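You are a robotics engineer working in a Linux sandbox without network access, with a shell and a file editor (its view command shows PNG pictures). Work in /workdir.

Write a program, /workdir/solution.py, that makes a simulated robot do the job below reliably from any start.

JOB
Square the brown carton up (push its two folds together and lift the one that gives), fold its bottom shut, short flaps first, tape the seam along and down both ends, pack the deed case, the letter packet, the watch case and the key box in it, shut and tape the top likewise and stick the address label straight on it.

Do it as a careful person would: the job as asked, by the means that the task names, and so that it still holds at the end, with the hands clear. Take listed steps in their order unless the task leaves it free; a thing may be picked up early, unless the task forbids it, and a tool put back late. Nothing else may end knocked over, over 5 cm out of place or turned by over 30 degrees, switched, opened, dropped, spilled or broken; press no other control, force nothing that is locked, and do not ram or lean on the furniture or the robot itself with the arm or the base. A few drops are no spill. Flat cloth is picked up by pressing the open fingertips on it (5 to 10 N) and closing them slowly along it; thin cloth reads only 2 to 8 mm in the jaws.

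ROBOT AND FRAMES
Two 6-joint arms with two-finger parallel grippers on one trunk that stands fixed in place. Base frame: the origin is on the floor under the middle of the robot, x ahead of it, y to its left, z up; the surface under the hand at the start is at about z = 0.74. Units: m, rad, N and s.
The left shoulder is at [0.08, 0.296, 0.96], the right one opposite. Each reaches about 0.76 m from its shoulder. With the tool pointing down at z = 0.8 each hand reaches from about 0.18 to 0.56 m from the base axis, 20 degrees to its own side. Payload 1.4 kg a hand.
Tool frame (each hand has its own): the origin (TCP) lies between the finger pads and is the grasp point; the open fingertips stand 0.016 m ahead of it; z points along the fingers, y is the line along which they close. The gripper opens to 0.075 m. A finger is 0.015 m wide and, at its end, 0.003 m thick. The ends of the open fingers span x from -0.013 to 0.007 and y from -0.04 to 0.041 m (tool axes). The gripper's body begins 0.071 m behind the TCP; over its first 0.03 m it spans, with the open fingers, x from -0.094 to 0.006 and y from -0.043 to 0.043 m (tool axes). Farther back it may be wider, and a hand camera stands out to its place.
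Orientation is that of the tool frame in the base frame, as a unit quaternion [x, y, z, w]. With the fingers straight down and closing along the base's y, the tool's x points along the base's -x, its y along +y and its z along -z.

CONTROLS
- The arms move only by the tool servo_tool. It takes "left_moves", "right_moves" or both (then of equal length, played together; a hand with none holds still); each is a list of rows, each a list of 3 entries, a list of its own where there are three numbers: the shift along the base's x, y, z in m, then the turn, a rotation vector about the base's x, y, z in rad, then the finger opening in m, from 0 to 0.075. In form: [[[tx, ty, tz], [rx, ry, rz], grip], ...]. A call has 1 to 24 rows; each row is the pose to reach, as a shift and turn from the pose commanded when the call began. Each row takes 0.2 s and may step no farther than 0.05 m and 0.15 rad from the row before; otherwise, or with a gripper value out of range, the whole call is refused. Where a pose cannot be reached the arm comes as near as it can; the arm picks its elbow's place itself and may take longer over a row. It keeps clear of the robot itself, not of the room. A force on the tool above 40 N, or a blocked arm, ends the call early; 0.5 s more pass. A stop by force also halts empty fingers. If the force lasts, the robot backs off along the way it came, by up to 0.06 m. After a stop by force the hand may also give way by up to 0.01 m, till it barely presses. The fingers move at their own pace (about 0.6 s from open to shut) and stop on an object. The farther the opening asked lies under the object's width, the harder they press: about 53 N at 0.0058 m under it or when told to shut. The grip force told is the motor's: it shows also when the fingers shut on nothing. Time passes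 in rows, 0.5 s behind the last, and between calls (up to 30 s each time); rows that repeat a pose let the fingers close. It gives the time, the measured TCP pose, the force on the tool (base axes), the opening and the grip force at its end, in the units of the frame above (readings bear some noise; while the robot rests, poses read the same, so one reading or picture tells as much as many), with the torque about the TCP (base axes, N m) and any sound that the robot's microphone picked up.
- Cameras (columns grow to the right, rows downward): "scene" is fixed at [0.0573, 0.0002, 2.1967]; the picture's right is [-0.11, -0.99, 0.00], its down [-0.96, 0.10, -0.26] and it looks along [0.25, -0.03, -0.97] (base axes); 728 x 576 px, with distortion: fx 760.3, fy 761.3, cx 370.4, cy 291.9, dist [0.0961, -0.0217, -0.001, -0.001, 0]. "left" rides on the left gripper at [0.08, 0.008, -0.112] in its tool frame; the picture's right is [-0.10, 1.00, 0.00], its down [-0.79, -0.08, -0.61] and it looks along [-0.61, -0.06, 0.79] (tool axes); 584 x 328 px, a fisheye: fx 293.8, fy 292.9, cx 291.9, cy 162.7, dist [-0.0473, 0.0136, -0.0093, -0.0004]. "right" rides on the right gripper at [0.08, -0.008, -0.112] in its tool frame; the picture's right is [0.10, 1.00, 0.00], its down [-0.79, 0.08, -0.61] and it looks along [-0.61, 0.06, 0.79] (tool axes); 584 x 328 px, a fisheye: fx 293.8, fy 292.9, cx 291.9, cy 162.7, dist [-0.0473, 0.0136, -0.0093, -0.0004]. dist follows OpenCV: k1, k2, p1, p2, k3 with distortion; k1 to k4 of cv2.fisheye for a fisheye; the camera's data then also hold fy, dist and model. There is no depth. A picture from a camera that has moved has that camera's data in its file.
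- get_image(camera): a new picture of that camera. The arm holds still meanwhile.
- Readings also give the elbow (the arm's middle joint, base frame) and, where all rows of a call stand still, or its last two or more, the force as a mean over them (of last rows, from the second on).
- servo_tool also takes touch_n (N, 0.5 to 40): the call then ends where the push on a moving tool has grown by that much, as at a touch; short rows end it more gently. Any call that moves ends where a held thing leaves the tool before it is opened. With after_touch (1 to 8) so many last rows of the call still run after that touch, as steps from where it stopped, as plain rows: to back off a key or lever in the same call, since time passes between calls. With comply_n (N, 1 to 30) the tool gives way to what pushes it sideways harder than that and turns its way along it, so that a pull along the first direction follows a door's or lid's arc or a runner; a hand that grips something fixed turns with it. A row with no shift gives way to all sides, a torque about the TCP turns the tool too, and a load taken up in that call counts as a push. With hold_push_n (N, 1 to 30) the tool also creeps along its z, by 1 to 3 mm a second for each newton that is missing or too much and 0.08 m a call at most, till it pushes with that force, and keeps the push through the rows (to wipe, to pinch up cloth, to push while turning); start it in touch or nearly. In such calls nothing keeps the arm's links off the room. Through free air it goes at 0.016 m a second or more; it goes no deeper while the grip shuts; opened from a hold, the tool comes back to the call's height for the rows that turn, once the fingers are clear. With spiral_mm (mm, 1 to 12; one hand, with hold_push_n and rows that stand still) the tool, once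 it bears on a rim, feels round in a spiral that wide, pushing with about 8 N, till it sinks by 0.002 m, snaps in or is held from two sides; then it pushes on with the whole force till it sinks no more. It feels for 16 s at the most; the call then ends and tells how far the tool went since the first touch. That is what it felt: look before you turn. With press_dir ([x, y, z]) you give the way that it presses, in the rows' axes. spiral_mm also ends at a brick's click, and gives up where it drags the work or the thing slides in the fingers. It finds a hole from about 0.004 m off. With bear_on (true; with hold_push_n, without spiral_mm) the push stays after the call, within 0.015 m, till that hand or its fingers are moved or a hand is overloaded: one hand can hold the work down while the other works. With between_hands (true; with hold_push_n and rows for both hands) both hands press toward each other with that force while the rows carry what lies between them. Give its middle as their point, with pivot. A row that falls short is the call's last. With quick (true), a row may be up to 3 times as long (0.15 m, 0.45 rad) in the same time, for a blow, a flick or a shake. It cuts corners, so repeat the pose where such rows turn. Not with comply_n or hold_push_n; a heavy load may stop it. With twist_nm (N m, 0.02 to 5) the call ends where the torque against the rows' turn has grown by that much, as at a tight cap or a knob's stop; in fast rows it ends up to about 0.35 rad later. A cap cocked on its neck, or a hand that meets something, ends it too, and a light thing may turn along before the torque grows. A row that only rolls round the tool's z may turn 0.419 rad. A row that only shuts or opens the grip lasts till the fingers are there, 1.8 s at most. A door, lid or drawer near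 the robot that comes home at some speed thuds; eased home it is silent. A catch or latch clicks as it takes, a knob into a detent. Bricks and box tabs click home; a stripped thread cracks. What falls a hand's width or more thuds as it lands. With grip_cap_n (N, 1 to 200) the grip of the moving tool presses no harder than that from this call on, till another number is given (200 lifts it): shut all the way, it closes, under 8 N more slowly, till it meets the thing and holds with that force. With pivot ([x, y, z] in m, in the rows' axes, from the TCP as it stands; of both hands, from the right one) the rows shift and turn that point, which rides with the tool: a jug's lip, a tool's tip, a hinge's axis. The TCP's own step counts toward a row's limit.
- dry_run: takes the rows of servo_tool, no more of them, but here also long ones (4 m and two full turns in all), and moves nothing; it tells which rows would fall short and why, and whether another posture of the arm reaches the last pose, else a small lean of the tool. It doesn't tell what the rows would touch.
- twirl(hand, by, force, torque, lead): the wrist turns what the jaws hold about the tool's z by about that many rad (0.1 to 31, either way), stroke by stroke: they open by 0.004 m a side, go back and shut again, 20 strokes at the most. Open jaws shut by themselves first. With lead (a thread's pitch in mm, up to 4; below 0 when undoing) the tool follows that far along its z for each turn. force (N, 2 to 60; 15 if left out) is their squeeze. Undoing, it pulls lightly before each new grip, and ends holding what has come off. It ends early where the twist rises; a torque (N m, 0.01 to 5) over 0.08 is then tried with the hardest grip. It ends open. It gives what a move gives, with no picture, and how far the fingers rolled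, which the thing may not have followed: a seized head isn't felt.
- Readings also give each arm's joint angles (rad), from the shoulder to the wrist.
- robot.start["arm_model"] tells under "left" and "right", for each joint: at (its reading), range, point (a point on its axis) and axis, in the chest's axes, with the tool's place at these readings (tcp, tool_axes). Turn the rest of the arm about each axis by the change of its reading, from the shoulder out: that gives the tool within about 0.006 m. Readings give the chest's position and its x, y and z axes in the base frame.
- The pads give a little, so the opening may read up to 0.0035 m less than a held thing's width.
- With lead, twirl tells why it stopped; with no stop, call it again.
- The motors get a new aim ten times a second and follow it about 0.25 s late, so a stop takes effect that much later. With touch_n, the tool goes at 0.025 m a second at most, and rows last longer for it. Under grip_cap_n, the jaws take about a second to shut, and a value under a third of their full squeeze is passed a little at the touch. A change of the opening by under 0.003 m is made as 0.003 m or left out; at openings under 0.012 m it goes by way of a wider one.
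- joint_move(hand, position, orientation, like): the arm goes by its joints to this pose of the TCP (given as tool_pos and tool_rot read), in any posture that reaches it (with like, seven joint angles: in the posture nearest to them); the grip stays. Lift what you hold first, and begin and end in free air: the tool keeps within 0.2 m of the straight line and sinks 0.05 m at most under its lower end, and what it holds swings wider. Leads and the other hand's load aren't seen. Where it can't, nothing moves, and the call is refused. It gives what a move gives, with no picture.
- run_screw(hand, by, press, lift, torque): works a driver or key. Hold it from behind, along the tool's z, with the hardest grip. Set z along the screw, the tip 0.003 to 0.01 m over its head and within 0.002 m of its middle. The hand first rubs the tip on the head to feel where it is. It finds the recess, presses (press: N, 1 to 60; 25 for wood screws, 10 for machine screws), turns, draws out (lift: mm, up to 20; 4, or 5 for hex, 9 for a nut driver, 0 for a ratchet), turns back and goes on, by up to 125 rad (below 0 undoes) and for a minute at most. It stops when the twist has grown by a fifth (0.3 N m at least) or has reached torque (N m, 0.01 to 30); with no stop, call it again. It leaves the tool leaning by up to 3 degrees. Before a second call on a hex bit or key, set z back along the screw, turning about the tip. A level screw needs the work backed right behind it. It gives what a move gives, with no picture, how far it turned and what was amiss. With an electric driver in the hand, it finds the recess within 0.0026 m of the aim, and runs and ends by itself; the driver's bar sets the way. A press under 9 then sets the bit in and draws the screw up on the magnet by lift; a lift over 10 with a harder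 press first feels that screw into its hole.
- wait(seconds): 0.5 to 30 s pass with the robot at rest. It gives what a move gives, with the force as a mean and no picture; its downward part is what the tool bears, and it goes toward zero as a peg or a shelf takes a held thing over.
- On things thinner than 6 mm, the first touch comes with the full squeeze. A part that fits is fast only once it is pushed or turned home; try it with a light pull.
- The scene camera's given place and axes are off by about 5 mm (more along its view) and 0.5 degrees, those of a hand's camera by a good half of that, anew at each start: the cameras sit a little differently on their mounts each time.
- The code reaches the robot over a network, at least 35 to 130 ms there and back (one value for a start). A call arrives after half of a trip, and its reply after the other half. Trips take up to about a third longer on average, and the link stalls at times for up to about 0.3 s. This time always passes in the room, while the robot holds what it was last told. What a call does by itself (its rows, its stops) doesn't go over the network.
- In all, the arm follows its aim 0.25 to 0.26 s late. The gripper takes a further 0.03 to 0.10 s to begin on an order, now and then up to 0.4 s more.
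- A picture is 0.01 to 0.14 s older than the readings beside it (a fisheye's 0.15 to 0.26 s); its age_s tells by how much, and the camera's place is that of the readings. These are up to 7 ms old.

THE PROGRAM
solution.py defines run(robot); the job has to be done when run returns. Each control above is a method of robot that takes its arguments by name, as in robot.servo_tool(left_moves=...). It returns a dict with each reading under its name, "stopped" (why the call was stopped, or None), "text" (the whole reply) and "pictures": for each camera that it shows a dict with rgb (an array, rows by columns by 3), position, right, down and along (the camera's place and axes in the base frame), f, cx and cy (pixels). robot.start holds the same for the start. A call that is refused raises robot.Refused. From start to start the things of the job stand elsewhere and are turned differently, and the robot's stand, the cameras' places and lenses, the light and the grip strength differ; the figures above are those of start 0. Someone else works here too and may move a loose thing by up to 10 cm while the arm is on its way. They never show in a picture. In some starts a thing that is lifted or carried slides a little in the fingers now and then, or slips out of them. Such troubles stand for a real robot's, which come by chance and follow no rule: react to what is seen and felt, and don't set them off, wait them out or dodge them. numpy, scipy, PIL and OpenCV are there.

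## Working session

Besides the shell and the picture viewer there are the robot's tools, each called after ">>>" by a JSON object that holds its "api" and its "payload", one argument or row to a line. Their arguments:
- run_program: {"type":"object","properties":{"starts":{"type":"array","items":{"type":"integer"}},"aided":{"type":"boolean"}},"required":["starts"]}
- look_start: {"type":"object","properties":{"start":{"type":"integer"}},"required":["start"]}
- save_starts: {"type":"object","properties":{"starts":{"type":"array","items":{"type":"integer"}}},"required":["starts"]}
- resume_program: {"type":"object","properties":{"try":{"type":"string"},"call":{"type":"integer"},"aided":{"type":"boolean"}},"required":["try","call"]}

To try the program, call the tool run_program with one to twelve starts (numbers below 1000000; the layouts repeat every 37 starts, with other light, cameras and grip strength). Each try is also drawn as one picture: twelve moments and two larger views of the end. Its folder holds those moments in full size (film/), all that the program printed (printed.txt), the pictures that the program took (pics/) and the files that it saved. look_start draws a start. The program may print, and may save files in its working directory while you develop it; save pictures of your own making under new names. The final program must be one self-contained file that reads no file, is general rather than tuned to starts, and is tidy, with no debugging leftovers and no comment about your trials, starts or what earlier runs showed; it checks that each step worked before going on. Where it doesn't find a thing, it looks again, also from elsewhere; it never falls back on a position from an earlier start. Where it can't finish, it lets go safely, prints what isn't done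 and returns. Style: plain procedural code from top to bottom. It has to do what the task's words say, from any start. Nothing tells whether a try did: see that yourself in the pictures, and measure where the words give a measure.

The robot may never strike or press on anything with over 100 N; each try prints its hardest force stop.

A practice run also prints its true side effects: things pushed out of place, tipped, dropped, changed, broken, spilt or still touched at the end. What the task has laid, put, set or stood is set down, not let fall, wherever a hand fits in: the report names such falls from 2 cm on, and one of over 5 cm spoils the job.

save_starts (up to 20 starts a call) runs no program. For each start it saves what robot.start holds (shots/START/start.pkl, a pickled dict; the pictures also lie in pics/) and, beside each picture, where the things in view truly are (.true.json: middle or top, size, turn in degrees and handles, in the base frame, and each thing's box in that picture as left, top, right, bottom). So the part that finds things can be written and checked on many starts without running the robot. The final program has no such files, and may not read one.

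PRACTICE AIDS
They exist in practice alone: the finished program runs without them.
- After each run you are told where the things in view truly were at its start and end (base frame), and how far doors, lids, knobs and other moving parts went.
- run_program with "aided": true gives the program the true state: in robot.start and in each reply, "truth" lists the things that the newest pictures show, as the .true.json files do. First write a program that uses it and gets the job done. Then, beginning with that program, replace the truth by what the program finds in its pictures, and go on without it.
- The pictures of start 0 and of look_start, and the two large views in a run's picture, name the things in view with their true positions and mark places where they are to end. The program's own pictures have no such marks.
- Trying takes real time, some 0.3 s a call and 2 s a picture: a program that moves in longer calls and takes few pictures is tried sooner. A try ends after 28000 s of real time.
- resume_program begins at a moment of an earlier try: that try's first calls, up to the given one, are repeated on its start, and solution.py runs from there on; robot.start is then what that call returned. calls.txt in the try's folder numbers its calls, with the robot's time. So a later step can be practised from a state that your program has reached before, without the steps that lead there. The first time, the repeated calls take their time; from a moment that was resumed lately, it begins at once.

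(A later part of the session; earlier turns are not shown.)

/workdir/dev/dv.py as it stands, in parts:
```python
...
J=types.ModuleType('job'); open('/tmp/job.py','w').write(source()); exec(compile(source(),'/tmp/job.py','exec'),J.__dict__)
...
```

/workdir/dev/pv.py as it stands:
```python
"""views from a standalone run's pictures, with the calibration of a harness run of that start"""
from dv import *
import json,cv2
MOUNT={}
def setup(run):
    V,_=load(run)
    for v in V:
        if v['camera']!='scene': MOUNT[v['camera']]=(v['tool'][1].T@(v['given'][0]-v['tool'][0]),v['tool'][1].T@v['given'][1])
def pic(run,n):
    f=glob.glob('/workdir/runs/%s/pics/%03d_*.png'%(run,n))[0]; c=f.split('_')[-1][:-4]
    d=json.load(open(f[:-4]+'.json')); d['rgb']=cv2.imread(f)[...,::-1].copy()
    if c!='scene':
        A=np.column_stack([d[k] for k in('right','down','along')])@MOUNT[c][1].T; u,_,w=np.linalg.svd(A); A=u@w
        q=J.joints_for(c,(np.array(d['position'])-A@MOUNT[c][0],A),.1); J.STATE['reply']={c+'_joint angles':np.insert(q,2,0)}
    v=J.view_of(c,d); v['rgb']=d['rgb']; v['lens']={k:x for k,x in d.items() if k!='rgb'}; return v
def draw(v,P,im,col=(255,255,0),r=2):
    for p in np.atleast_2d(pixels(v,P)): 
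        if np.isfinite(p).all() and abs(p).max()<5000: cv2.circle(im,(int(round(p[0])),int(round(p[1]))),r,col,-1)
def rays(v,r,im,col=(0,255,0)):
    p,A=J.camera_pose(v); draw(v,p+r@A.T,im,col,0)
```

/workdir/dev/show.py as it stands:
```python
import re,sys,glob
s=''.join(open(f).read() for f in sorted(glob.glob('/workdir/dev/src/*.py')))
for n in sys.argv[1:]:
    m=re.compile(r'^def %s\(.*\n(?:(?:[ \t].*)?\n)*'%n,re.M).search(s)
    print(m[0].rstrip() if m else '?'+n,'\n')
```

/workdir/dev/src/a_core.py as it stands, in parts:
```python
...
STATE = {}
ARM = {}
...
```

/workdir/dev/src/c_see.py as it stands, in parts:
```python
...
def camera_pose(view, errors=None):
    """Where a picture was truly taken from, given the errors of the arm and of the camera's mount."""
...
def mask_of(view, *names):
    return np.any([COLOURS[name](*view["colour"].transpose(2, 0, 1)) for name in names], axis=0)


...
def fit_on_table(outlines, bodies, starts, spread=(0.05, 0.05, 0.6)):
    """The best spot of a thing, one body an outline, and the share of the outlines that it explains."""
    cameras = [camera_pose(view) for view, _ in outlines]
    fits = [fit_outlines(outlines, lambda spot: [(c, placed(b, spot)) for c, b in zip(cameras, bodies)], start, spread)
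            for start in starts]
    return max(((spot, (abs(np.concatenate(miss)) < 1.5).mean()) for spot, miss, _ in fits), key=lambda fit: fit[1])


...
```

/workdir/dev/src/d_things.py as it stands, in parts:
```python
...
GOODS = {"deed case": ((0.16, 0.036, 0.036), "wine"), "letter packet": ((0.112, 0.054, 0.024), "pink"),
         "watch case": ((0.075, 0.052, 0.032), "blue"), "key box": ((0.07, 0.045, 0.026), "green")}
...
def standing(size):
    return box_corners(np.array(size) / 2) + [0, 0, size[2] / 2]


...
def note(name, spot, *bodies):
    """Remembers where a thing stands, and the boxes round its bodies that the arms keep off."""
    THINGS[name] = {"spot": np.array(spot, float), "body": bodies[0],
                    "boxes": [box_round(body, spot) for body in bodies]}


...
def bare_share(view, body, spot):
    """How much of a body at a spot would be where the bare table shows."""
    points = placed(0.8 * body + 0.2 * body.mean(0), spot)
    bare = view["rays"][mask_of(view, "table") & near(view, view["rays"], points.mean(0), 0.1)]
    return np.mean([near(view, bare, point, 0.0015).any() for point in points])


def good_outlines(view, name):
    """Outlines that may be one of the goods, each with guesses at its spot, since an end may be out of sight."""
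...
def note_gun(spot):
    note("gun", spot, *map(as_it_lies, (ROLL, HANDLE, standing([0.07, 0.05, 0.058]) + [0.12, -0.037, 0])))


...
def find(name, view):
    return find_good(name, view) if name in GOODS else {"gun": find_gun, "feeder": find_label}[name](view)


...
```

>>> {"api": "run_program", "payload": {
  "starts": [220,226,230,231,232,233,234,235,236,237,238,239]
}}

```text
start 220: the program ran to its end; ended at 1463 s after 838 calls; force stops 0; side effects: none; picture: runs/176_start220/film.png
truly, at the start (base frame, m): brown carton middle [0.425, -0.01, 0.742], turned -90.0 degrees; deed case middle [0.458, -0.566, 0.758], turned 143.0 degrees; brown carton inside top [0.38, -0.01, 0.823], turned -90.0 degrees; letter packet middle [0.309, 0.277, 0.752], turned -116.0 degrees; watch case middle [0.428, 0.403, 0.756], turned -21.0 degrees; key box middle [0.417, 0.224, 0.753], turned -23.0 degrees; address label middle [0.54, 0.23, 0.815], turned -90.0 degrees; brown carton back bottom flap middle [0.334, -0.17, 0.751], turned to 0.0 degrees (shut 90.0, open 0.0); brown carton back wall middle [0.425, -0.17, 0.751], turned to 178.0 degrees (shut 90.0, open 0.0); brown carton front bottom flap middle [0.334, -0.01, 0.742], turned to 0.0 degrees (shut 90.0, open 0.0); brown carton left bottom flap middle [0.338, 0.03, 0.748], turned to 0.0 degrees (shut 90.0, open 0.0); brown carton left wall middle [0.425, 0.03, 0.748], turned to 2.0 degrees (shut 90.0, open 0.0); brown carton back top flap middle [0.516, -0.17, 0.751], turned to 0.0 degrees (shut 90.0, open 0.0); label feeder middle [0.566, 0.23, 0.777], turned -90.0 degrees; brown carton front top flap middle [0.516, -0.01, 0.742], turned to 0.0 degrees (shut 90.0, open 0.0);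 brown carton left top flap middle [0.512, 0.03, 0.748], turned to 0.0 degrees (shut 90.0, open 0.0)
truly, at the end (base frame, m): brown carton middle [0.506, -0.041, 0.792], turned -90.0 degrees; address label middle [0.454, -0.044, 0.845], turned 180.0 degrees; red tape gun middle [0.454, -0.401, 0.769], turned 5.0 degrees
truly, parts that move: brown carton back bottom flap turns from 90 (shut) to 0 (open) degrees: 0 at the start, -2.9 to 90.3 on the way, 90 at the end; brown carton back wall turns from 90 (shut) to 0 (open) degrees: 178 at the start, 87.7 to 178 on the way, 91.4 at the end; brown carton front bottom flap turns from 90 (shut) to 0 (open) degrees: 0 at the start, -0.7 to 90.3 on the way, 90 at the end; brown carton left bottom flap turns from 90 (shut) to 0 (open) degrees: 0 at the start, -10.7 to 97.9 on the way, 89.7 at the end; brown carton left wall turns from 90 (shut) to 0 (open) degrees: 2 at the start, 2 to 92.3 on the way, 88.6 at the end; brown carton back top flap turns from 90 (shut) to 0 (open) degrees: 0 at the start, -0.7 to 90.3 on the way, 90.2 at the end; brown carton front top flap turns from 90 (shut) to 0 (open) degrees: 0 at the start, -2.1 to 90.3 on the way, 90.3 at the end; brown carton left top flap turns from 90 (shut) to 0 (open) degrees: 0 at the start, -1 to 172 on the way, 99.6 at the end
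At 95 s: trying again, because the deed case is gone.
At 474 s: trying again, because a thing has slipped out of the right hand.
At 492 s: trying again, because the gun is gone.
At 528 s: trying again, because the gun is gone.
At 815 s: trying again, because a thing has slipped out of the left hand.
At 1049 s: trying again, because a thing has slipped out of the right hand.
At 1072 s: trying again, because a thing has slipped out of the right hand.
At 1089 s: trying again, because the gun is gone.
At 1110 s: trying again, because a thing has slipped out of the right hand.
The carton is packed, taped and labelled.

start 226: the program ran to its end; ended at 1033 s after 580 calls; force stops 0; side effects: none; picture: runs/176_start226/film.png
truly, at the start (base frame, m): brown carton middle [0.475, 0.04, 0.742], turned -90.0 degrees; deed case middle [0.449, -0.537, 0.758], turned 128.0 degrees; brown carton inside top [0.43, 0.04, 0.823], turned -90.0 degrees; letter packet middle [0.463, 0.424, 0.752], turned -90.0 degrees; watch case middle [0.558, 0.398, 0.756], turned 126.0 degrees; key box middle [0.33, 0.316, 0.753], turned 23.0 degrees; address label middle [0.59, 0.28, 0.815], turned -90.0 degrees; brown carton back bottom flap middle [0.384, -0.12, 0.751], turned to 0.0 degrees (shut 90.0, open 0.0); brown carton front bottom flap middle [0.384, 0.04, 0.742], turned to 0.0 degrees (shut 90.0, open 0.0); brown carton left bottom flap middle [0.388, 0.08, 0.748], turned to 0.0 degrees (shut 90.0, open 0.0); brown carton back wall middle [0.475, -0.12, 0.751], turned to 178.0 degrees (shut 90.0, open 0.0); brown carton left wall middle [0.475, 0.08, 0.748], turned to 2.0 degrees (shut 90.0, open 0.0); brown carton back top flap middle [0.566, -0.12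, 0.751], turned to 0.0 degrees (shut 90.0, open 0.0); brown carton front top flap middle [0.566, 0.04, 0.742], turned to 0.0 degrees (shut 90.0, open 0.0); brown carton left top flap middle [0.562, 0.08, 0.748], turned to 0.0 degrees (shut 90.0, open 0.0)
truly, at the end (base frame, m): brown carton middle [0.484, 0.01, 0.792], turned -90.0 degrees; address label middle [0.441, 0.003, 0.845], turned -178.0 degrees
truly, parts that move: brown carton back bottom flap turns from 90 (shut) to 0 (open) degrees: 0 at the start, -2.7 to 90.3 on the way, 90 at the end; brown carton front bottom flap turns from 90 (shut) to 0 (open) degrees: 0 at the start, -0.8 to 90.3 on the way, 90 at the end; brown carton left bottom flap turns from 90 (shut) to 0 (open) degrees: 0 at the start, -10.6 to 97 on the way, 89.7 at the end; brown carton back wall turns from 90 (shut) to 0 (open) degrees: 178 at the start, 87.5 to 178 on the way, 92.1 at the end; brown carton left wall turns from 90 (shut) to 0 (open) degrees: 2 at the start, 2 to 92.5 on the way, 87.9 at the end; brown carton back top flap turns from 90 (shut) to 0 (open) degrees: 0 at the start, -1.3 to 90.3 on the way, 90.2 at the end; brown carton front top flap turns from 90 (shut) to 0 (open) degrees: 0 at the start, -3.9 to 90.3 on the way, 90.3 at the end; brown carton left top flap turns from 90 (shut) to 0 (open) degrees: 0 at the start, -0.8 to 172 on the way, 100.1 at the end
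The carton is packed, taped and labelled.

start 230: the program ran to its end; ended at 1155 s after 628 calls; force stops 0; side effects: none; picture: runs/176_start230/film.png
truly, at the start (base frame, m): deed case middle [0.641, -0.36, 0.758], turned -175.0 degrees; brown carton inside top [0.451, 0.209, 0.823], turned -103.0 degrees; letter packet middle [0.402, 0.409, 0.752], turned -43.0 degrees; watch case middle [0.617, 0.595, 0.756], turned -44.0 degrees; key box middle [0.425, 0.534, 0.753], turned -173.0 degrees; address label middle [0.694, 0.437, 0.815], turned -107.0 degrees; brown carton right bottom flap middle [0.364, 0.024, 0.745], turned to -0.0 degrees (shut 90.0, open 0.0); brown carton back bottom flap middle [0.37, 0.064, 0.751], turned to 0.0 degrees (shut 90.0, open 0.0); brown carton back wall middle [0.459, 0.043, 0.751], turned to 178.0 degrees (shut 90.0, open 0.0); brown carton front bottom flap middle [0.406, 0.22, 0.742], turned to 0.0 degrees (shut 90.0, open 0.0); brown carton back top flap middle [0.548, 0.023, 0.751], turned to 0.0 degrees (shut 90.0, open 0.0); brown carton left bottom flap middle [0.419, 0.258, 0.748], turned to 0.0 degrees (shut 90.0, open 0.0); brown carton left wall middle [0.504, 0.238, 0.748], turned to 2.0 degrees (shut 90.0, open 0.0); red tape gun middle [0.558, -0.172, 0.769], turned 12.0 degrees; brown carton front top flap middle [0.584, 0.178, 0.742], turned to 0.0 degrees (shut 90.0, open 0.0); brown carton left top flap middle [0.589, 0.218, 0.748], turned to 0.0 degrees (shut 90.0, open 0.0)
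truly, at the end (base frame, m): brown carton middle [0.504, 0.039, 0.792], turned -92.0 degrees; address label middle [0.457, 0.038, 0.845], turned 178.0 degrees
truly, parts that move: brown carton right bottom flap turns from 90 (shut) to 0 (open) degrees: -0 at the start, -0 to 172 on the way, 90 at the end; brown carton back bottom flap turns from 90 (shut) to 0 (open) degrees: 0 at the start, -2.8 to 90.4 on the way, 90 at the end; brown carton back wall turns from 90 (shut) to 0 (open) degrees: 178 at the start, 87.5 to 178 on the way, 91.7 at the end; brown carton front bottom flap turns from 90 (shut) to 0 (open) degrees: 0 at the start, -0.4 to 90.3 on the way, 90 at the end; brown carton back top flap turns from 90 (shut) to 0 (open) degrees: 0 at the start, -0.8 to 90.4 on the way, 90.3 at the end; brown carton left bottom flap turns from 90 (shut) to 0 (open) degrees: 0 at the start, -10.6 to 101.6 on the way, 89.7 at the end; brown carton left wall turns from 90 (shut) to 0 (open) degrees: 2 at the start, 2 to 92.5 on the way, 88.3 at the end; brown carton front top flap turns from 90 (shut) to 0 (open) degrees: 0 at the start, -3.3 to 90.3 on the way, 90.3 at the end
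At 1033 s: trying again, because the feeder is gone.
The carton is packed, taped and labelled.

start 231: the program ran to its end; ended at 1260 s after 722 calls; force stops 0; side effects: none; picture: runs/176_start231/film.png
truly, at the start (base frame, m): brown carton middle [0.448, 0.008, 0.742], turned -64.0 degrees; deed case middle [0.487, -0.527, 0.758], turned -163.0 degrees; brown carton inside top [0.408, -0.011, 0.823], turned -64.0 degrees; letter packet middle [0.438, 0.268, 0.752], turned -125.0 degrees; watch case middle [0.45, 0.386, 0.756], turned 7.0 degrees; key box middle [0.678, -0.003, 0.753], turned 156.0 degrees; address label middle [0.582, 0.276, 0.815], turned -90.0 degrees; red tape gun middle [0.471, -0.347, 0.769], turned 1.0 degrees; brown carton right bottom flap middle [0.456, -0.21, 0.745], turned to -0.0 degrees (shut 90.0, open 0.0); brown carton back bottom flap middle [0.435, -0.175, 0.751], turned to 0.0 degrees (shut 90.0, open 0.0)
truly, at the end (base frame, m): brown carton middle [0.489, 0.003, 0.792], turned -92.0 degrees; address label middle [0.442, -0.002, 0.845], turned 180.0 degrees
truly, parts that move: brown carton right bottom flap turns from 90 (shut) to 0 (open) degrees: -0 at the start, -0.2 to 172 on the way, 89.7 at the end; brown carton back bottom flap turns from 90 (shut) to 0 (open) degrees: 0 at the start, -3 to 90.3 on the way, 90 at the end; brown carton left wall turns from 90 (shut) to 0 (open) degrees: 2 at the start, 2 to 93 on the way, 87.8 at the end; brown carton left top flap turns from 90 (shut) to 0 (open) degrees: 0 at the start, -1.1 to 172 on the way, 99.6 at the end; brown carton left bottom flap turns from 90 (shut) to 0 (open) degrees: 0 at the start, -10.4 to 97.5 on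 the way, 89.7 at the end; brown carton front top flap turns from 90 (shut) to 0 (open) degrees: 0 at the start, -2.6 to 90.3 on the way, 90.3 at the end; brown carton front bottom flap turns from 90 (shut) to 0 (open) degrees: 0 at the start, -1.1 to 90.3 on the way, 90 at the end; brown carton back wall turns from 90 (shut) to 0 (open) degrees: 178 at the start, 87 to 178 on the way, 92.2 at the end
At 96 s: trying again, because the deed case is not rightly between the fingers.
At 375 s: trying again, because a thing has slipped out of the right hand.
At 452 s: trying again, because a thing has slipped out of the right hand.
At 793 s: trying again, because a thing has slipped out of the left hand.
The carton is packed, taped and labelled.

start 232: the program ran to its end; ended at 1103 s after 641 calls; force stops 0; side effects: none; picture: runs/176_start232/film.png
truly, at the start (base frame, m): brown carton middle [0.339, 0.169, 0.742], turned -86.0 degrees; deed case middle [0.324, -0.368, 0.758], turned 10.0 degrees; brown carton inside top [0.295, 0.165, 0.823], turned -86.0 degrees; letter packet middle [0.312, 0.374, 0.752], turned 112.0 degrees; watch case middle [0.355, 0.524, 0.756], turned 170.0 degrees; key box middle [0.556, 0.214, 0.753], turned -72.0 degrees; address label middle [0.456, 0.473, 0.815], turned -91.0 degrees; brown carton left wall middle [0.336, 0.209, 0.748], turned to 2.0 degrees (shut 90.0, open 0.0); brown carton left top flap middle [0.424, 0.215, 0.748], turned to 0.0 degrees (shut 90.0, open 0.0); brown carton left bottom flap middle [0.249, 0.202, 0.748], turned to 0.0 degrees (shut 90.0, open 0.0); label feeder middle [0.482, 0.472, 0.777], turned -91.0 degrees; brown carton front top flap middle [0.43, 0.175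, 0.742], turned to 0.0 degrees (shut 90.0, open 0.0); brown carton front bottom flap middle [0.248, 0.162, 0.742], turned to 0.0 degrees (shut 90.0, open 0.0); red tape gun middle [0.43, -0.175, 0.769], turned 13.0 degrees; brown carton right bottom flap middle [0.266, -0.037, 0.745], turned to -0.0 degrees (shut 90.0, open 0.0); brown carton right wall middle [0.354, -0.031, 0.745], turned to 2.0 degrees (shut 90.0, open 0.0)
truly, at the end (base frame, m): brown carton middle [0.478, 0.093, 0.792], turned -90.0 degrees; address label middle [0.428, 0.091, 0.845], turned 180.0 degrees; label feeder middle [0.482, 0.472, 0.777], turned -91.0 degrees
truly, parts that move: brown carton left wall turns from 90 (shut) to 0 (open) degrees: 2 at the start, 2 to 93.4 on the way, 87.9 at the end; brown carton left top flap turns from 90 (shut) to 0 (open) degrees: 0 at the start, -1 to 172 on the way, 100 at the end; brown carton left bottom flap turns from 90 (shut) to 0 (open) degrees: 0 at the start, -11 to 98.1 on the way, 89.7 at the end; brown carton front top flap turns from 90 (shut) to 0 (open) degrees: 0 at the start, -3.7 to 90.3 on the way, 90.3 at the end; brown carton front bottom flap turns from 90 (shut) to 0 (open) degrees: 0 at the start, -0.4 to 90.3 on the way, 90 at the end; brown carton right bottom flap turns from 90 (shut) to 0 (open) degrees: -0 at the start, -0.1 to 172 on the way, 89.7 at the end; brown carton right wall turns from 90 (shut) to 0 (open) degrees: 2 at the start, 2 to 93.4 on the way, 87.9 at the end; brown carton back wall turns from 90 (shut) to 0 (open) degrees: 178 at the start, 86.6 to 178 on the way, 92.1 at the end
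At 616 s: trying again, because the watch case is not rightly between the fingers.
The carton is packed, taped and labelled.

start 233: the program ran to its end; ended at 640 s after 376 calls; force stops 0; side effects: none; picture: runs/176_start233/film.png
truly, at the start (base frame, m): brown carton middle [0.374, 0.173, 0.742], turned -84.0 degrees; deed case middle [0.646, -0.389, 0.758], turned 168.0 degrees; brown carton inside top [0.33, 0.168, 0.823], turned -84.0 degrees; letter packet middle [0.379, 0.392, 0.752], turned 106.0 degrees; watch case middle [0.39, 0.554, 0.756], turned -64.0 degrees; key box middle [0.496, 0.358, 0.753], turned -74.0 degrees; address label middle [0.597, 0.359, 0.815], turned -109.0 degrees; brown carton back bottom flap middle [0.3, 0.004, 0.751], turned to 0.0 degrees (shut 90.0, open 0.0); brown carton back wall middle [0.391, 0.014, 0.751], turned to 178.0 degrees (shut 90.0, open 0.0); brown carton left bottom flap middle [0.283, 0.204, 0.748], turned to 0.0 degrees (shut 90.0, open 0.0); brown carton left wall middle [0.37, 0.213, 0.748], turned to 2.0 degrees (shut 90.0, open 0.0); brown carton front bottom flap middle [0.284, 0.163, 0.742], turned to 0.0 degrees (shut 90.0, open 0.0); brown carton left top flap middle [0.457, 0.222, 0.748], turned to 0.0 degrees (shut 90.0, open 0.0); brown carton back top flap middle [0.482, 0.023, 0.751], turned to 0.0 degrees (shut 90.0, open 0.0); brown carton front top flap middle [0.465, 0.182, 0.742], turned to 0.0 degrees (shut 90.0, open 0.0); label feeder middle [0.622, 0.35, 0.777], turned -109.0 degrees
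truly, at the end (base frame, m): brown carton middle [0.309, -0.001, 0.792], turned 87.0 degrees; deed case middle [0.58, -0.502, 0.758], turned -125.0 degrees; brown carton inside top [0.39, -0.005, 0.748], turned 87.0 degrees; letter packet middle [0.379, 0.392, 0.752], turned 106.0 degrees; watch case middle [0.39, 0.554, 0.756], turned -64.0 degrees; key box middle [0.496, 0.358, 0.753], turned -74.0 degrees; address label middle [0.597, 0.359, 0.815], turned -109.0 degrees; red tape gun middle [0.425, -0.438, 0.769], turned 69.0 degrees
truly, parts that move: brown carton back bottom flap turns from 90 (shut) to 0 (open) degrees: 0 at the start, -2.8 to 90.3 on the way, 90.3 at the end; brown carton back wall turns from 90 (shut) to 0 (open) degrees: 178 at the start, 87.7 to 178 on the way, 92 at the end; brown carton left bottom flap turns from 90 (shut) to 0 (open) degrees: 0 at the start, -10.6 to 99.4 on the way, 90 at the end; brown carton left wall turns from 90 (shut) to 0 (open) degrees: 2 at the start, 2 to 92.3 on the way, 88 at the end; brown carton front bottom flap turns from 90 (shut) to 0 (open) degrees: 0 at the start, -0.5 to 90.3 on the way, 90.3 at the end; brown carton left top flap turns from 90 (shut) to 0 (open) degrees: 0 at the start, -1 to 0 on the way, -0.8 at the end; brown carton back top flap turns from 90 (shut) to 0 (open) degrees: 0 at the start, 0 to 3.7 on the way, 1.2 at the end; brown carton front top flap turns from 90 (shut) to 0 (open) degrees: 0 at the start, -2.2 to 1.9 on the way, 0 at the end
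At 537 s: trying again, because the deed case is not rightly between the fingers.
At 550 s: trying again, because the deed case has been moved.
At 566 s: trying again, because the deed case has been moved.
At 582 s: trying again, because the deed case has been moved.
At 598 s: trying again, because the deed case has been moved.
At 614 s: trying again, because the deed case has been moved.
Stopped because the deed case has been moved. Not done: pack the goods, fold the top shut, tape the top, stick the label on, put the tape gun back.

start 234: the program ran to its end; ended at 1090 s after 600 calls; force stops 0; side effects: none; picture: runs/176_start234/film.png
truly, at the start (base frame, m): deed case middle [0.502, -0.57, 0.758], turned -42.0 degrees; brown carton inside top [0.38, -0.01, 0.823], turned -90.0 degrees; letter packet middle [0.397, 0.23, 0.752], turned 8.0 degrees; watch case middle [0.303, 0.349, 0.756], turned 110.0 degrees; key box middle [0.492, 0.371, 0.753], turned 4.0 degrees; address label middle [0.54, 0.23, 0.815], turned -90.0 degrees; red tape gun middle [0.454, -0.398, 0.769], turned 5.0 degrees; brown carton left bottom flap middle [0.338, 0.03, 0.748], turned to 0.0 degrees (shut 90.0, open 0.0); brown carton front bottom flap middle [0.334, -0.01, 0.742], turned to 0.0 degrees (shut 90.0, open 0.0); brown carton left wall middle [0.425, 0.03, 0.748], turned to 2.0 degrees (shut 90.0, open 0.0); brown carton right bottom flap middle [0.338, -0.21, 0.745], turned to -0.0 degrees (shut 90.0, open 0.0); brown carton back bottom flap middle [0.334, -0.17, 0.751], turned to 0.0 degrees (shut 90.0, open 0.0); brown carton right wall middle [0.425, -0.21, 0.745], turned to 2.0 degrees (shut 90.0, open 0.0); brown carton left top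 flap middle [0.512, 0.03, 0.748], turned to 0.0 degrees (shut 90.0, open 0.0); label feeder middle [0.566, 0.23, 0.777], turned -90.0 degrees; brown carton back wall middle [0.425, -0.17, 0.751], turned to 178.0 degrees (shut 90.0, open 0.0)
truly, at the end (base frame, m): brown carton middle [0.482, -0.05, 0.792], turned -91.0 degrees; address label middle [0.434, -0.052, 0.845], turned 179.0 degrees; red tape gun middle [0.447, -0.399, 0.769], turned 4.0 degrees
truly, parts that move: brown carton left bottom flap turns from 90 (shut) to 0 (open) degrees: 0 at the start, -11 to 96.8 on the way, 89.7 at the end; brown carton front bottom flap turns from 90 (shut) to 0 (open) degrees: 0 at the start, -0.6 to 90.3 on the way, 90.2 at the end; brown carton left wall turns from 90 (shut) to 0 (open) degrees: 2 at the start, 2 to 92.8 on the way, 88.6 at the end; brown carton right bottom flap turns from 90 (shut) to 0 (open) degrees: -0 at the start, -0 to 172 on the way, 89.7 at the end; brown carton back bottom flap turns from 90 (shut) to 0 (open) degrees: 0 at the start, -3 to 90.3 on the way, 90 at the end; brown carton right wall turns from 90 (shut) to 0 (open) degrees: 2 at the start, 2 to 92.8 on the way, 88.6 at the end; brown carton left top flap turns from 90 (shut) to 0 (open) degrees: 0 at the start, -0.9 to 172 on the way, 100.1 at the end; brown carton back wall turns from 90 (shut) to 0 (open) degrees: 178 at the start, 87.2 to 178 on the way, 91.4 at the end
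The carton is packed, taped and labelled.

start 235: the program ran to its end; ended at 1042 s after 597 calls; force stops 0; side effects: none; picture: runs/176_start235/film.png
truly, at the start (base frame, m): brown carton middle [0.375, 0.09, 0.742], turned -90.0 degrees; deed case middle [0.414, -0.474, 0.758], turned 164.0 degrees; brown carton inside top [0.33, 0.09, 0.823], turned -90.0 degrees; letter packet middle [0.263, 0.28, 0.752], turned -104.0 degrees; watch case middle [0.343, 0.493, 0.756], turned 81.0 degrees; key box middle [0.371, 0.263, 0.753], turned -87.0 degrees; address label middle [0.49, 0.33, 0.815], turned -90.0 degrees; red tape gun middle [0.404, -0.298, 0.769], turned 5.0 degrees; label feeder middle [0.516, 0.33, 0.777], turned -90.0 degrees; brown carton left wall middle [0.375, 0.13, 0.748], turned to 2.0 degrees (shut 90.0, open 0.0); brown carton left bottom flap middle [0.288, 0.13, 0.748], turned to 0.0 degrees (shut 90.0, open 0.0); brown carton left top flap middle [0.462, 0.13, 0.748], turned to 0.0 degrees (shut 90.0, open 0.0); brown carton front bottom flap middle [0.284, 0.09, 0.742], turned to 0.0 degrees (shut 90.0, open 0.0); brown carton front top flap middle [0.466, 0.09, 0.742], turned to 0.0 degrees (shut 90.0, open 0.0); brown carton right bottom flap middle [0.288, -0.11, 0.745], turned to -0.0 degrees (shut 90.0, open 0.0); brown carton right wall middle [0.375, -0.11, 0.745], turned to 2.0 degrees (shut 90.0, open 0.0)
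truly, at the end (base frame, m): brown carton middle [0.496, -0.043, 0.792], turned -90.0 degrees; address label middle [0.452, -0.039, 0.845], turned -176.0 degrees; red tape gun middle [0.401, -0.302, 0.769], turned 4.0 degrees
truly, parts that move: brown carton left wall turns from 90 (shut) to 0 (open) degrees: 2 at the start, 2 to 92.9 on the way, 88.3 at the end; brown carton left bottom flap turns from 90 (shut) to 0 (open) degrees: 0 at the start, -11.1 to 96.5 on the way, 89.7 at the end; brown carton left top flap turns from 90 (shut) to 0 (open) degrees: 0 at the start, -1 to 99.6 on the way, 99.6 at the end; brown carton front bottom flap turns from 90 (shut) to 0 (open) degrees: 0 at the start, -0.6 to 90.3 on the way, 90 at the end; brown carton front top flap turns from 90 (shut) to 0 (open) degrees: 0 at the start, -3.6 to 90.3 on the way, 90.3 at the end; brown carton right bottom flap turns from 90 (shut) to 0 (open) degrees: -0 at the start, -0.2 to 172 on the way, 89.7 at the end; brown carton right wall turns from 90 (shut) to 0 (open) degrees: 2 at the start, 2 to 92.9 on the way, 88.3 at the end; brown carton back wall turns from 90 (shut) to 0 (open) degrees: 178 at the start, 87.1 to 178 on the way, 91.7 at the end
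The carton is packed, taped and labelled.

start 236: the program ran to its end; ended at 1108 s after 633 calls; force stops 0; side effects: none; picture: runs/176_start236/film.png
truly, at the start (base frame, m): brown carton middle [0.398, 0.033, 0.742], turned -96.0 degrees; deed case middle [0.347, -0.553, 0.758], turned 80.0 degrees; brown carton inside top [0.353, 0.038, 0.823], turned -96.0 degrees; letter packet middle [0.307, 0.262, 0.752], turned -167.0 degrees; watch case middle [0.405, 0.352, 0.756], turned 1.0 degrees; key box middle [0.635, 0.005, 0.753], turned -145.0 degrees; address label middle [0.564, 0.234, 0.815], turned -101.0 degrees; brown carton left bottom flap middle [0.315, 0.083, 0.748], turned to 0.0 degrees (shut 90.0, open 0.0); brown carton left wall middle [0.402, 0.073, 0.748], turned to 2.0 degrees (shut 90.0, open 0.0); red tape gun middle [0.481, -0.33, 0.769], turned 8.0 degrees; brown carton front bottom flap middle [0.307, 0.043, 0.742], turned to 0.0 degrees (shut 90.0, open 0.0); brown carton left top flap middle [0.489, 0.063, 0.748], turned to 0.0 degrees (shut 90.0, open 0.0); label feeder middle [0.589, 0.23, 0.777], turned -101.0 degrees; brown carton front top flap middle [0.488, 0.023, 0.742], turned to 0.0 degrees (shut 90.0, open 0.0); brown carton right wall middle [0.375, -0.166, 0.745], turned to 2.0 degrees (shut 90.0, open 0.0); brown carton right top flap middle [0.462, -0.176, 0.745], turned to -0.0 degrees (shut 90.0, open 0.0)
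truly, at the end (base frame, m): brown carton middle [0.49, -0.004, 0.792], turned -92.0 degrees; address label middle [0.441, -0.01, 0.845], turned 179.0 degrees
truly, parts that move: brown carton left bottom flap turns from 90 (shut) to 0 (open) degrees: 0 at the start, -11.4 to 96.6 on the way, 89.7 at the end; brown carton left wall turns from 90 (shut) to 0 (open) degrees: 2 at the start, 2 to 92.8 on the way, 88.1 at the end; brown carton front bottom flap turns from 90 (shut) to 0 (open) degrees: 0 at the start, -0.4 to 90.3 on the way, 90 at the end; brown carton left top flap turns from 90 (shut) to 0 (open) degrees: 0 at the start, -1 to 172 on the way, 99.9 at the end; brown carton front top flap turns from 90 (shut) to 0 (open) degrees: 0 at the start, -0.8 to 90.3 on the way, 90.3 at the end; brown carton right wall turns from 90 (shut) to 0 (open) degrees: 2 at the start, 2 to 92.8 on the way, 88.1 at the end; brown carton right top flap turns from 90 (shut) to 0 (open) degrees: -0 at the start, -10.5 to 94.6 on the way, 90 at the end; brown carton back bottom flap turns from 90 (shut) to 0 (open) degrees: 0 at the start, -3.1 to 90.3 on the way, 90 at the end
At 1075 s: trying again, because the gun is gone.
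The carton is packed, taped and labelled.

start 237: the program ran to its end; ended at 1618 s after 935 calls; force stops 0; side effects: none; picture: runs/176_start237/film.png
truly, at the start (base frame, m): deed case middle [0.462, -0.43, 0.758], turned -162.0 degrees; brown carton inside top [0.48, 0.141, 0.823], turned -90.0 degrees; letter packet middle [0.409, 0.414, 0.752], turned -40.0 degrees; watch case middle [0.744, 0.252, 0.756], turned -52.0 degrees; key box middle [0.563, 0.326, 0.753], turned -179.0 degrees; address label middle [0.604, 0.449, 0.815], turned -82.0 degrees; brown carton left bottom flap middle [0.437, 0.181, 0.748], turned to 0.0 degrees (shut 90.0, open 0.0); brown carton front bottom flap middle [0.433, 0.141, 0.742], turned to 0.0 degrees (shut 90.0, open 0.0); brown carton back bottom flap middle [0.434, -0.019, 0.751], turned to 0.0 degrees (shut 90.0, open 0.0); brown carton left wall middle [0.525, 0.181, 0.748], turned to 2.0 degrees (shut 90.0, open 0.0); brown carton back wall middle [0.525, -0.019, 0.751], turned to 178.0 degrees (shut 90.0, open 0.0); brown carton left top flap middle [0.612, 0.181, 0.748], turned to 0.0 degrees (shut 90.0, open 0.0); brown carton front top flap middle [0.616, 0.141, 0.742], turned to 0.0 degrees (shut 90.0, open 0.0); label feeder middle [0.63, 0.452, 0.777], turned -82.0 degrees; red tape gun middle [0.531, -0.212, 0.769], turned 16.0 degrees; brown carton back top flap middle [0.616, -0.019, 0.751], turned to 0.0 degrees (shut 90.0, open 0.0)
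truly, at the end (base frame, m): brown carton middle [0.506, 0.039, 0.792], turned -93.0 degrees; address label middle [0.457, 0.039, 0.845], turned 178.0 degrees
truly, parts that move: brown carton left bottom flap turns from 90 (shut) to 0 (open) degrees: 0 at the start, -10.8 to 96.4 on the way, 89.7 at the end; brown carton front bottom flap turns from 90 (shut) to 0 (open) degrees: 0 at the start, -0.4 to 90.3 on the way, 90 at the end; brown carton back bottom flap turns from 90 (shut) to 0 (open) degrees: 0 at the start, -2.5 to 90.3 on the way, 90 at the end; brown carton left wall turns from 90 (shut) to 0 (open) degrees: 2 at the start, 2 to 92.3 on the way, 87.9 at the end; brown carton back wall turns from 90 (shut) to 0 (open) degrees: 178 at the start, 87.7 to 178 on the way, 92.1 at the end; brown carton left top flap turns from 90 (shut) to 0 (open) degrees: 0 at the start, -0.8 to 172 on the way, 100.2 at the end; brown carton front top flap turns from 90 (shut) to 0 (open) degrees: 0 at the start, -4 to 90.3 on the way, 90.3 at the end; brown carton back top flap turns from 90 (shut) to 0 (open) degrees: 0 at the start, -1.9 to 90.3 on the way, 90.3 at the end
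At 547 s: trying again, because a thing has slipped out of the right hand.
At 565 s: trying again, because the gun is gone.
At 580 s: trying again, because the gun is gone.
At 715 s: trying again, because the gun does not lie where it was put.
At 989 s: trying again, because a thing has slipped out of the right hand.
At 1059 s: trying again, because the deed case is not rightly between the fingers.
The carton is packed, taped and labelled.

start 238: the program ran to its end; ended at 1050 s after 613 calls; force stops 0; side effects: none; picture: runs/176_start238/film.png
truly, at the start (base frame, m): brown carton middle [0.346, 0.148, 0.742], turned -89.0 degrees; deed case middle [0.449, -0.428, 0.758], turned -170.0 degrees; brown carton inside top [0.302, 0.147, 0.823], turned -89.0 degrees; letter packet middle [0.342, 0.363, 0.752], turned -3.0 degrees; watch case middle [0.381, 0.475, 0.756], turned 137.0 degrees; key box middle [0.259, 0.449, 0.753], turned -103.0 degrees; address label middle [0.526, 0.412, 0.815], turned -78.0 degrees; brown carton back bottom flap middle [0.258, -0.014, 0.751], turned to 0.0 degrees (shut 90.0, open 0.0); brown carton back wall middle [0.349, -0.012, 0.751], turned to 178.0 degrees (shut 90.0, open 0.0); brown carton front bottom flap middle [0.255, 0.146, 0.742], turned to 0.0 degrees (shut 90.0, open 0.0); brown carton left bottom flap middle [0.258, 0.186, 0.748], turned to 0.0 degrees (shut 90.0, open 0.0); brown carton left wall middle [0.345, 0.188, 0.748], turned to 2.0 degrees (shut 90.0, open 0.0); brown carton back top flap middle [0.441, -0.01, 0.751], turned to 0.0 degrees (shut 90.0, open 0.0); brown carton front top flap middle [0.438, 0.149, 0.742], turned to 0.0 degrees (shut 90.0, open 0.0); brown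 carton left top flap middle [0.433, 0.189, 0.748], turned to 0.0 degrees (shut 90.0, open 0.0); red tape gun middle [0.46, -0.274, 0.769], turned 5.0 degrees
truly, at the end (base frame, m): brown carton middle [0.484, 0.007, 0.792], turned -90.0 degrees; address label middle [0.434, 0.002, 0.845], turned -177.0 degrees
truly, parts that move: brown carton back bottom flap turns from 90 (shut) to 0 (open) degrees: 0 at the start, -2.9 to 90.3 on the way, 90 at the end; brown carton back wall turns from 90 (shut) to 0 (open) degrees: 178 at the start, 87.1 to 178 on the way, 92 at the end; brown carton front bottom flap turns from 90 (shut) to 0 (open) degrees: 0 at the start, -0.4 to 90.3 on the way, 90 at the end; brown carton left bottom flap turns from 90 (shut) to 0 (open) degrees: 0 at the start, -10.8 to 98.6 on the way, 89.7 at the end; brown carton left wall turns from 90 (shut) to 0 (open) degrees: 2 at the start, 2 to 92.9 on the way, 88 at the end; brown carton back top flap turns from 90 (shut) to 0 (open) degrees: 0 at the start, -0.9 to 90.3 on the way, 90.2 at the end; brown carton front top flap turns from 90 (shut) to 0 (open) degrees: 0 at the start, -2.7 to 90.3 on the way, 90.3 at the end; brown carton left top flap turns from 90 (shut) to 0 (open) degrees: 0 at the start, -0.9 to 172 on the way, 100.2 at the end
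At 327 s: trying again, because the right arm fell short.
At 557 s: trying again, because a thing has slipped out of the left hand.
The carton is packed, taped and labelled.

start 239: the program ran to its end; ended at 1159 s after 665 calls; force stops 0; side effects: none; picture: runs/176_start239/film.png
truly, at the start (base frame, m): brown carton middle [0.345, 0.022, 0.742], turned -93.0 degrees; deed case middle [0.441, -0.557, 0.758], turned -26.0 degrees; brown carton inside top [0.301, 0.025, 0.823], turned -93.0 degrees; letter packet middle [0.287, 0.225, 0.752], turned -148.0 degrees; watch case middle [0.488, 0.397, 0.756], turned -105.0 degrees; key box middle [0.276, 0.371, 0.753], turned 29.0 degrees; address label middle [0.475, 0.202, 0.815], turned -64.0 degrees; brown carton back bottom flap middle [0.246, -0.133, 0.751], turned to 0.0 degrees (shut 90.0, open 0.0); brown carton front bottom flap middle [0.254, 0.027, 0.742], turned to 0.0 degrees (shut 90.0, open 0.0); brown carton back wall middle [0.337, -0.137, 0.751], turned to 178.0 degrees (shut 90.0, open 0.0); brown carton left bottom flap middle [0.26, 0.067, 0.748], turned to 0.0 degrees (shut 90.0, open 0.0); brown carton left wall middle [0.347, 0.062, 0.748], turned to 2.0 degrees (shut 90.0, open 0.0); brown carton back top flap middle [0.428, -0.142, 0.751], turned to 0.0 degrees (shut 90.0, open 0.0); brown carton front top flap middle [0.436, 0.017, 0.742], turned to 0.0 degrees (shut 90.0, open 0.0); brown carton left top flap middle [0.435, 0.058, 0.748], turned to 0.0 degrees (shut 90.0, open 0.0); label feeder middle [0.498, 0.214, 0.777], turned -64.0 degrees
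truly, at the end (base frame, m): brown carton middle [0.442, -0.074, 0.792], turned -51.0 degrees; address label middle [0.4, -0.107, 0.845], turned -141.0 degrees; red tape gun middle [0.436, -0.383, 0.769], turned -11.0 degrees; brown carton back wall middle [0.32, -0.182, 0.792], turned to 92.3 degrees (shut 90.0, open 0.0); brown carton back top flap middle [0.351, -0.156, 0.843], turned to 90.2 degrees (shut 90.0, open 0.0)
truly, parts that move: brown carton back bottom flap turns from 90 (shut) to 0 (open) degrees: 0 at the start, -3.3 to 90.3 on the way, 90 at the end; brown carton front bottom flap turns from 90 (shut) to 0 (open) degrees: 0 at the start, -0.5 to 90.3 on the way, 90 at the end; brown carton back wall turns from 90 (shut) to 0 (open) degrees: 178 at the start, 86.5 to 178 on the way, 92.3 at the end; brown carton left bottom flap turns from 90 (shut) to 0 (open) degrees: 0 at the start, -11.1 to 96 on the way, 89.7 at the end; brown carton left wall turns from 90 (shut) to 0 (open) degrees: 2 at the start, 2 to 93.5 on the way, 87.7 at the end; brown carton back top flap turns from 90 (shut) to 0 (open) degrees: 0 at the start, -0.8 to 90.3 on the way, 90.2 at the end; brown carton front top flap turns from 90 (shut) to 0 (open) degrees: 0 at the start, -2.5 to 90.3 on the way, 90.3 at the end; brown carton left top flap turns from 90 (shut) to 0 (open) degrees: 0 at the start, -1 to 99.6 on the way, 99.5 at the end
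At 555 s: trying again, because the carton has been moved.
At 952 s: trying again, because a thing has slipped out of the right hand.
The carton is packed, taped and labelled.
```

```bash
cd /workdir; rm -rf /tmp/src_176; cp -r dev/src /tmp/src_176; cp solution.py /tmp/solution_176.py; python3 dev/show.py expect locate find; python3 dev/at.py 176_start233 520 567 4 0.55; ls runs | grep -E "_start(11|48|85|122|159|196)$" | tail -3
```

```text
def expect(hand, name):
    """Has a close look at a thing, notes it anew and makes sure that it has not been moved.
    What cannot be made out from here has to be found from above at the same spot once more."""
    pause()
    before, lie = spot_of(name), STATE["gun's lie"]
    close = find(name, look(hand))
    if not close and not find(name, look("scene")) and apart(STATE.pop("missed at", 0), before) > 0.01:
        STATE["missed at"] = before
        raise Trouble("the %s is gone" % name)
    spot = THINGS[name]["spot"]
    spot[2] = before[2] + wrap(spot[2] - before[2], 2 * np.pi if name == "gun" else np.pi)
    if apart(spot, before) > 0.025 or lie != STATE["gun's lie"]:
        STATE["seen from close"] = close and name
        raise Trouble("the %s has been moved" % name) 

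def locate(name, free=HANDS):
    """Looks for a thing from above, then with the free hands out of the way, then through their cameras."""
    if STATE.pop("seen from close", None) == name:
        return
    if find(name, look("scene")):
        if not any(hidden_by(hand, ARM[hand]["aim"], placed(THINGS[name]["body"], spot_of(name))) for hand in free):
            return
    park(free)
    if find(name, look("scene")):
        return
    places = [(x, y * SIDE[hand]) for hand in free
              for x, y in ((0.3, 0.5), (0.45, 0.55), (0.65, 0.4), (0.65, 0.15), (0.35, 0.25))]
    if name in THINGS:
        places.sort(key=lambda place: -place[1] * spot_of(name)[1])
        places.insert(0, placed(-0.05 * X * (name == "gun"), spot_of(name))[:2])
    for x, y in places:
        hand, target = HANDS[int(y < 0)], np.array([x, y, TABLE])
        view = hand in free and look_from(hand, [(out, y, 1.07) for out in (0.8 * x, 0.4, 0.33)], target, raised=0.05)
        if view and find(name, view):
            return
    raise Trouble("the %s is not to be found" % name) 

def find(name, view):
    return find_good(name, view) if name in GOODS else {"gun": find_gun, "feeder": find_label}[name](view) 

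88 88
326_scene 523 | 327_scene 523 | 332_right 530 | 341_scene 544 | 342_scene 545 | 347_right 550 | 353_scene 558 | 358_right 566 | 162_start196
163_start196
168_start196
```

View /workdir/v/a.png

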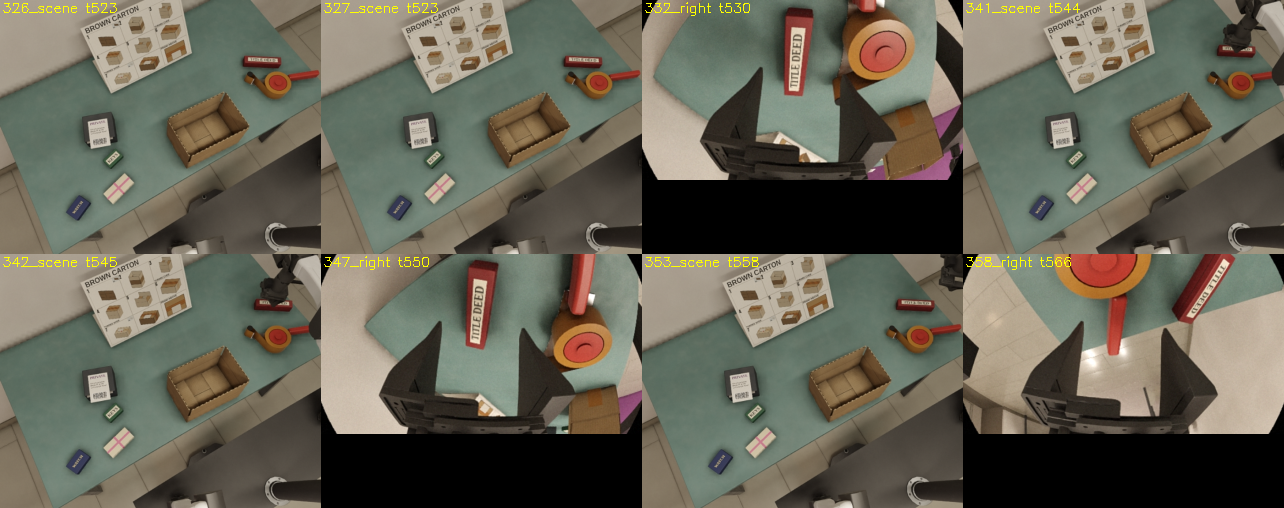

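```bash
cd /workdir; python3 dev/show.py find_good mask_of bare_share; cat > /tmp/g4.py <<'EOF'
import sys,types; sys.path.insert(0,'/workdir/dev')
from pv import *
setup('168_start196'); J.STATE['robot']=types.SimpleNamespace(last={}); J.STATE.setdefault('reply',{})
J.STATE["gun's lie"]='flat'; J.note_gun(np.array([.425,-.438,1.2]))
for f in sorted(glob.glob('/workdir/runs/176_start233/pics/3[2-9]*_right.png')):
    n=int(f.split('/')[-1][:3]); J.note('deed case',np.array([.58,-.5,.96]),J.standing(J.GOODS['deed case'][0]))
    v=pic('176_start233',n); print(n,end=''); J.find('deed case',v)
EOF
python3 /tmp/g4.py; head -30 dev/goodall.py
```

```text
def find_good(name, view):
    """Notes one of the goods that lies flat or, after a fall, on its side or end."""
    fits = [(0, None, None)]
    for (rays, starts), order in itertools.product(good_outlines(view, name), ([0, 1, 2], [0, 2, 1], [1, 2, 0])):
        body = standing(np.array(GOODS[name][0])[order])
        spot, share = fit_on_table([(view, rays)], [body], starts, (0.02, 0.02, 0.6))
        share -= 0.2 * (np.ptp(body[:, 2]) != size_of(name)[2]) + max(0, bare_share(view, body, spot) - 0.25)
        fits.append((share, spot, body))
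    share, spot, body = max(fits, key=lambda fit: fit[0])
    STATE["fit"] = share
    if share < (0.42 if name == "letter packet" else 0.5 if view["camera"] in HANDS else 0.6):
        return False
    note(name, spot, body)
    STATE["size", name] = np.ptp(body, axis=0)
    return True 

def mask_of(view, *names):
    return np.any([COLOURS[name](*view["colour"].transpose(2, 0, 1)) for name in names], axis=0) 

def bare_share(view, body, spot):
    """How much of a body at a spot would be where the bare table shows."""
    points = placed(0.8 * body + 0.2 * body.mean(0), spot)
    bare = view["rays"][mask_of(view, "table") & near(view, view["rays"], points.mean(0), 0.1)]
    return np.mean([near(view, bare, point, 0.0015).any() for point in points]) 

323  find deed case right None  err False
332  find deed case right None  err False
347  find deed case right None  err False
358  find deed case right None  err False
369  find deed case right None  err False
380  find deed case right None  err False
391  find deed case right None  err False
"""hand views of goods in saved runs: error along and across"""
import sys; sys.path.insert(0,'/workdir/dev')
from dv import *
import dv,re
out=[]
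for run in sys.argv[1:]:
    V=load(run)[0]
    for i,v in enumerate(V):
        if v['camera']=='scene' or v['t']<80 or v['arm'][v['camera']]['opening']<.074: continue
        J.ARM.update(v['arm']); p,A=J.camera_pose(v); aim=J.on_level(v,np.array([0,-.2,1.]),.76)
        for t in v['truth'] or []:
            n=t['name']
            if n in J.GOODS and np.linalg.norm(aim[:2]-t['centre'][:2])<.085 and t['centre'][2]<.77:
                J.STATE['size',n]=J.GOODS[n][0]; ok=J.find_good(n,v); s=J.spot_of(n) if ok else None
                e=ok and ((s[:2]-t['centre'][:2])@J.yawed(s[2])[:2,:2]*1000).round()
                print(run[:3]+run[9:],i,n[:4],e,'%.2f'%J.STATE['fit'] if ok else '')
```

```bash
cd /workdir; python3 dev/show.py good_outlines; grep -n '"wine":\|"red":' dev/src/*.py; cat > /tmp/g4.py <<'EOF'
import sys,types; sys.path.insert(0,'/workdir/dev')
from pv import *
import dv
setup('168_start196'); J.STATE['robot']=types.SimpleNamespace(last={}); J.STATE.setdefault('reply',{})
print([k for k in J.STATE if isinstance(k,tuple)], list(J.ARM[R]))
for f in sorted(glob.glob('/workdir/runs/176_start233/pics/3[3-6]*_right.png')):
    n=int(f.split('/')[-1][:3]); v=pic('176_start233',n); print(n)
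    for rays,starts in J.good_outlines(v,'deed case'):
        body=J.standing(np.array(J.GOODS['deed case'][0])); spot,share=J.fit_on_table([(v,rays)],[body],starts,(.02,.02,.6)); print('  ',spot,round(share,2),J.bare_share(v,body,spot),len(rays))
EOF
python3 /tmp/g4.py
```

```text
def good_outlines(view, name):
    """Outlines that may be one of the goods, each with guesses at its spot, since an end may be out of sight."""
    size, colour = GOODS[name]
    own, join = mask_of(view, colour), 6 if view["camera"] in HANDS else 3
    for _, points, patch in blobs(view, own & grown(grown(own, -1), 3), TABLE + size[2], join):
        spot, length, width = rectangle_round(points)
        if 0.55 * size[0] < length < size[0] + 0.07 and 0.6 * size[2] < width < size[1] + 0.06:
            if colour == "pink":
                patch = grown(view["colour"][..., 0] > 0.1, -2) & near(view, view["rays"], points.mean(0), 0.065)
            rays = outline(view, grown(patch, 1), level=0.1 if colour == "pink" else 0.14)
            unseen = (size[0] - length) / 2 * yawed(spot[2]) @ X
            if len(rays) > 30:
                yield rays, [spot + turn * Z for turn in (0, 0.8, 1.57, -0.8)] + [spot + unseen, spot - unseen] 

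dev/src/c_see.py:10:    "red": lambda r, b, v: (r > 0.72) & (b < -0.06) & (b > -0.35),
dev/src/c_see.py:11:    "wine": lambda r, b, v: (r > 0.6) & (b > -0.06) & (b < 0.11),
[('size', 'deed case'), ('size', 'letter packet'), ('size', 'watch case'), ('size', 'key box'), ('rays', 'scene'), ('rays', 'left'), ('rays', 'right')] ['sent', 'aim', 'opening', 'offset', 'shift', 'mount', 'felt', 'in step', 'good', 'weight', 'point', 'held balls']
332
347
358
369
```

```bash
cd /workdir; python3 dev/show.py view_of; cat >> /tmp/g4.py <<'EOF'
    c=v['colour']; print('  masks',[(k,int(J.mask_of(v,k).sum())) for k in('table','wine','red')], J.camera_pose(v)[0], v['lens']['position'])
EOF
python3 /tmp/g4.py | tail -8
```

```text
def view_of(camera, picture):
    if ("rays", camera) not in STATE:
        STATE["rays", camera] = pixel_rays(picture)
    view = {"camera": camera, "rays": STATE["rays", camera], "f": picture["f"],
            "given": (np.array(picture["position"], float),
                      np.column_stack([picture[name] for name in ("right", "down", "along")]))}
    if camera in HANDS:
        view.update(joints=read_joints(camera), tool=chain(camera, read_joints(camera))[:2])
    logs = np.log(cv2.GaussianBlur(picture["rgb"].astype(np.float32), (0, 0), 0.7) + 6)
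    colour = np.dstack([logs[..., 0] - logs[..., 1], logs[..., 2] - logs[..., 1], logs[..., 1]])
    ground = on_level(view, view["rays"][::3, ::3], TABLE)
    sample = colour[::3, ::3][(abs(ground[..., 0] - 0.5) < 0.2) & (abs(ground[..., 1]) < 0.65)]
    sample = sample[sample[:, 2] > 3.8]
    known = STATE["table"].get(camera)
    if known is None:
        known = np.median(sample[abs(sample[:, 0] - np.percentile(sample[:, 0], 10)) < 0.05], axis=0)
    sample = sample[np.hypot(*(sample[:, :2] - known[:2]).T) < 0.06]
    if len(sample) > 400:
        known = np.r_[np.median(sample[:, :2], axis=0), np.percentile(sample[:, 2], 65)]
    STATE["table"][camera] = known
    view["colour"] = colour - known.astype(np.float32)
    return view 

332
  masks [('table', 0), ('wine', 846), ('red', 7967)] [ 0.47  -0.557  0.962] [0.4653, -0.5529, 0.9688]
347
  masks [('table', 0), ('wine', 759), ('red', 9530)] [ 0.463 -0.611  0.962] [0.4578, -0.6056, 0.9668]
358
  masks [('table', 0), ('wine', 2238), ('red', 11112)] [ 0.442 -0.348  0.96 ] [0.4475, -0.3432, 0.9615]
369
  masks [('table', 0), ('wine', 712), ('red', 9380)] [ 0.466 -0.613  0.963] [0.4612, -0.6076, 0.9676]
```

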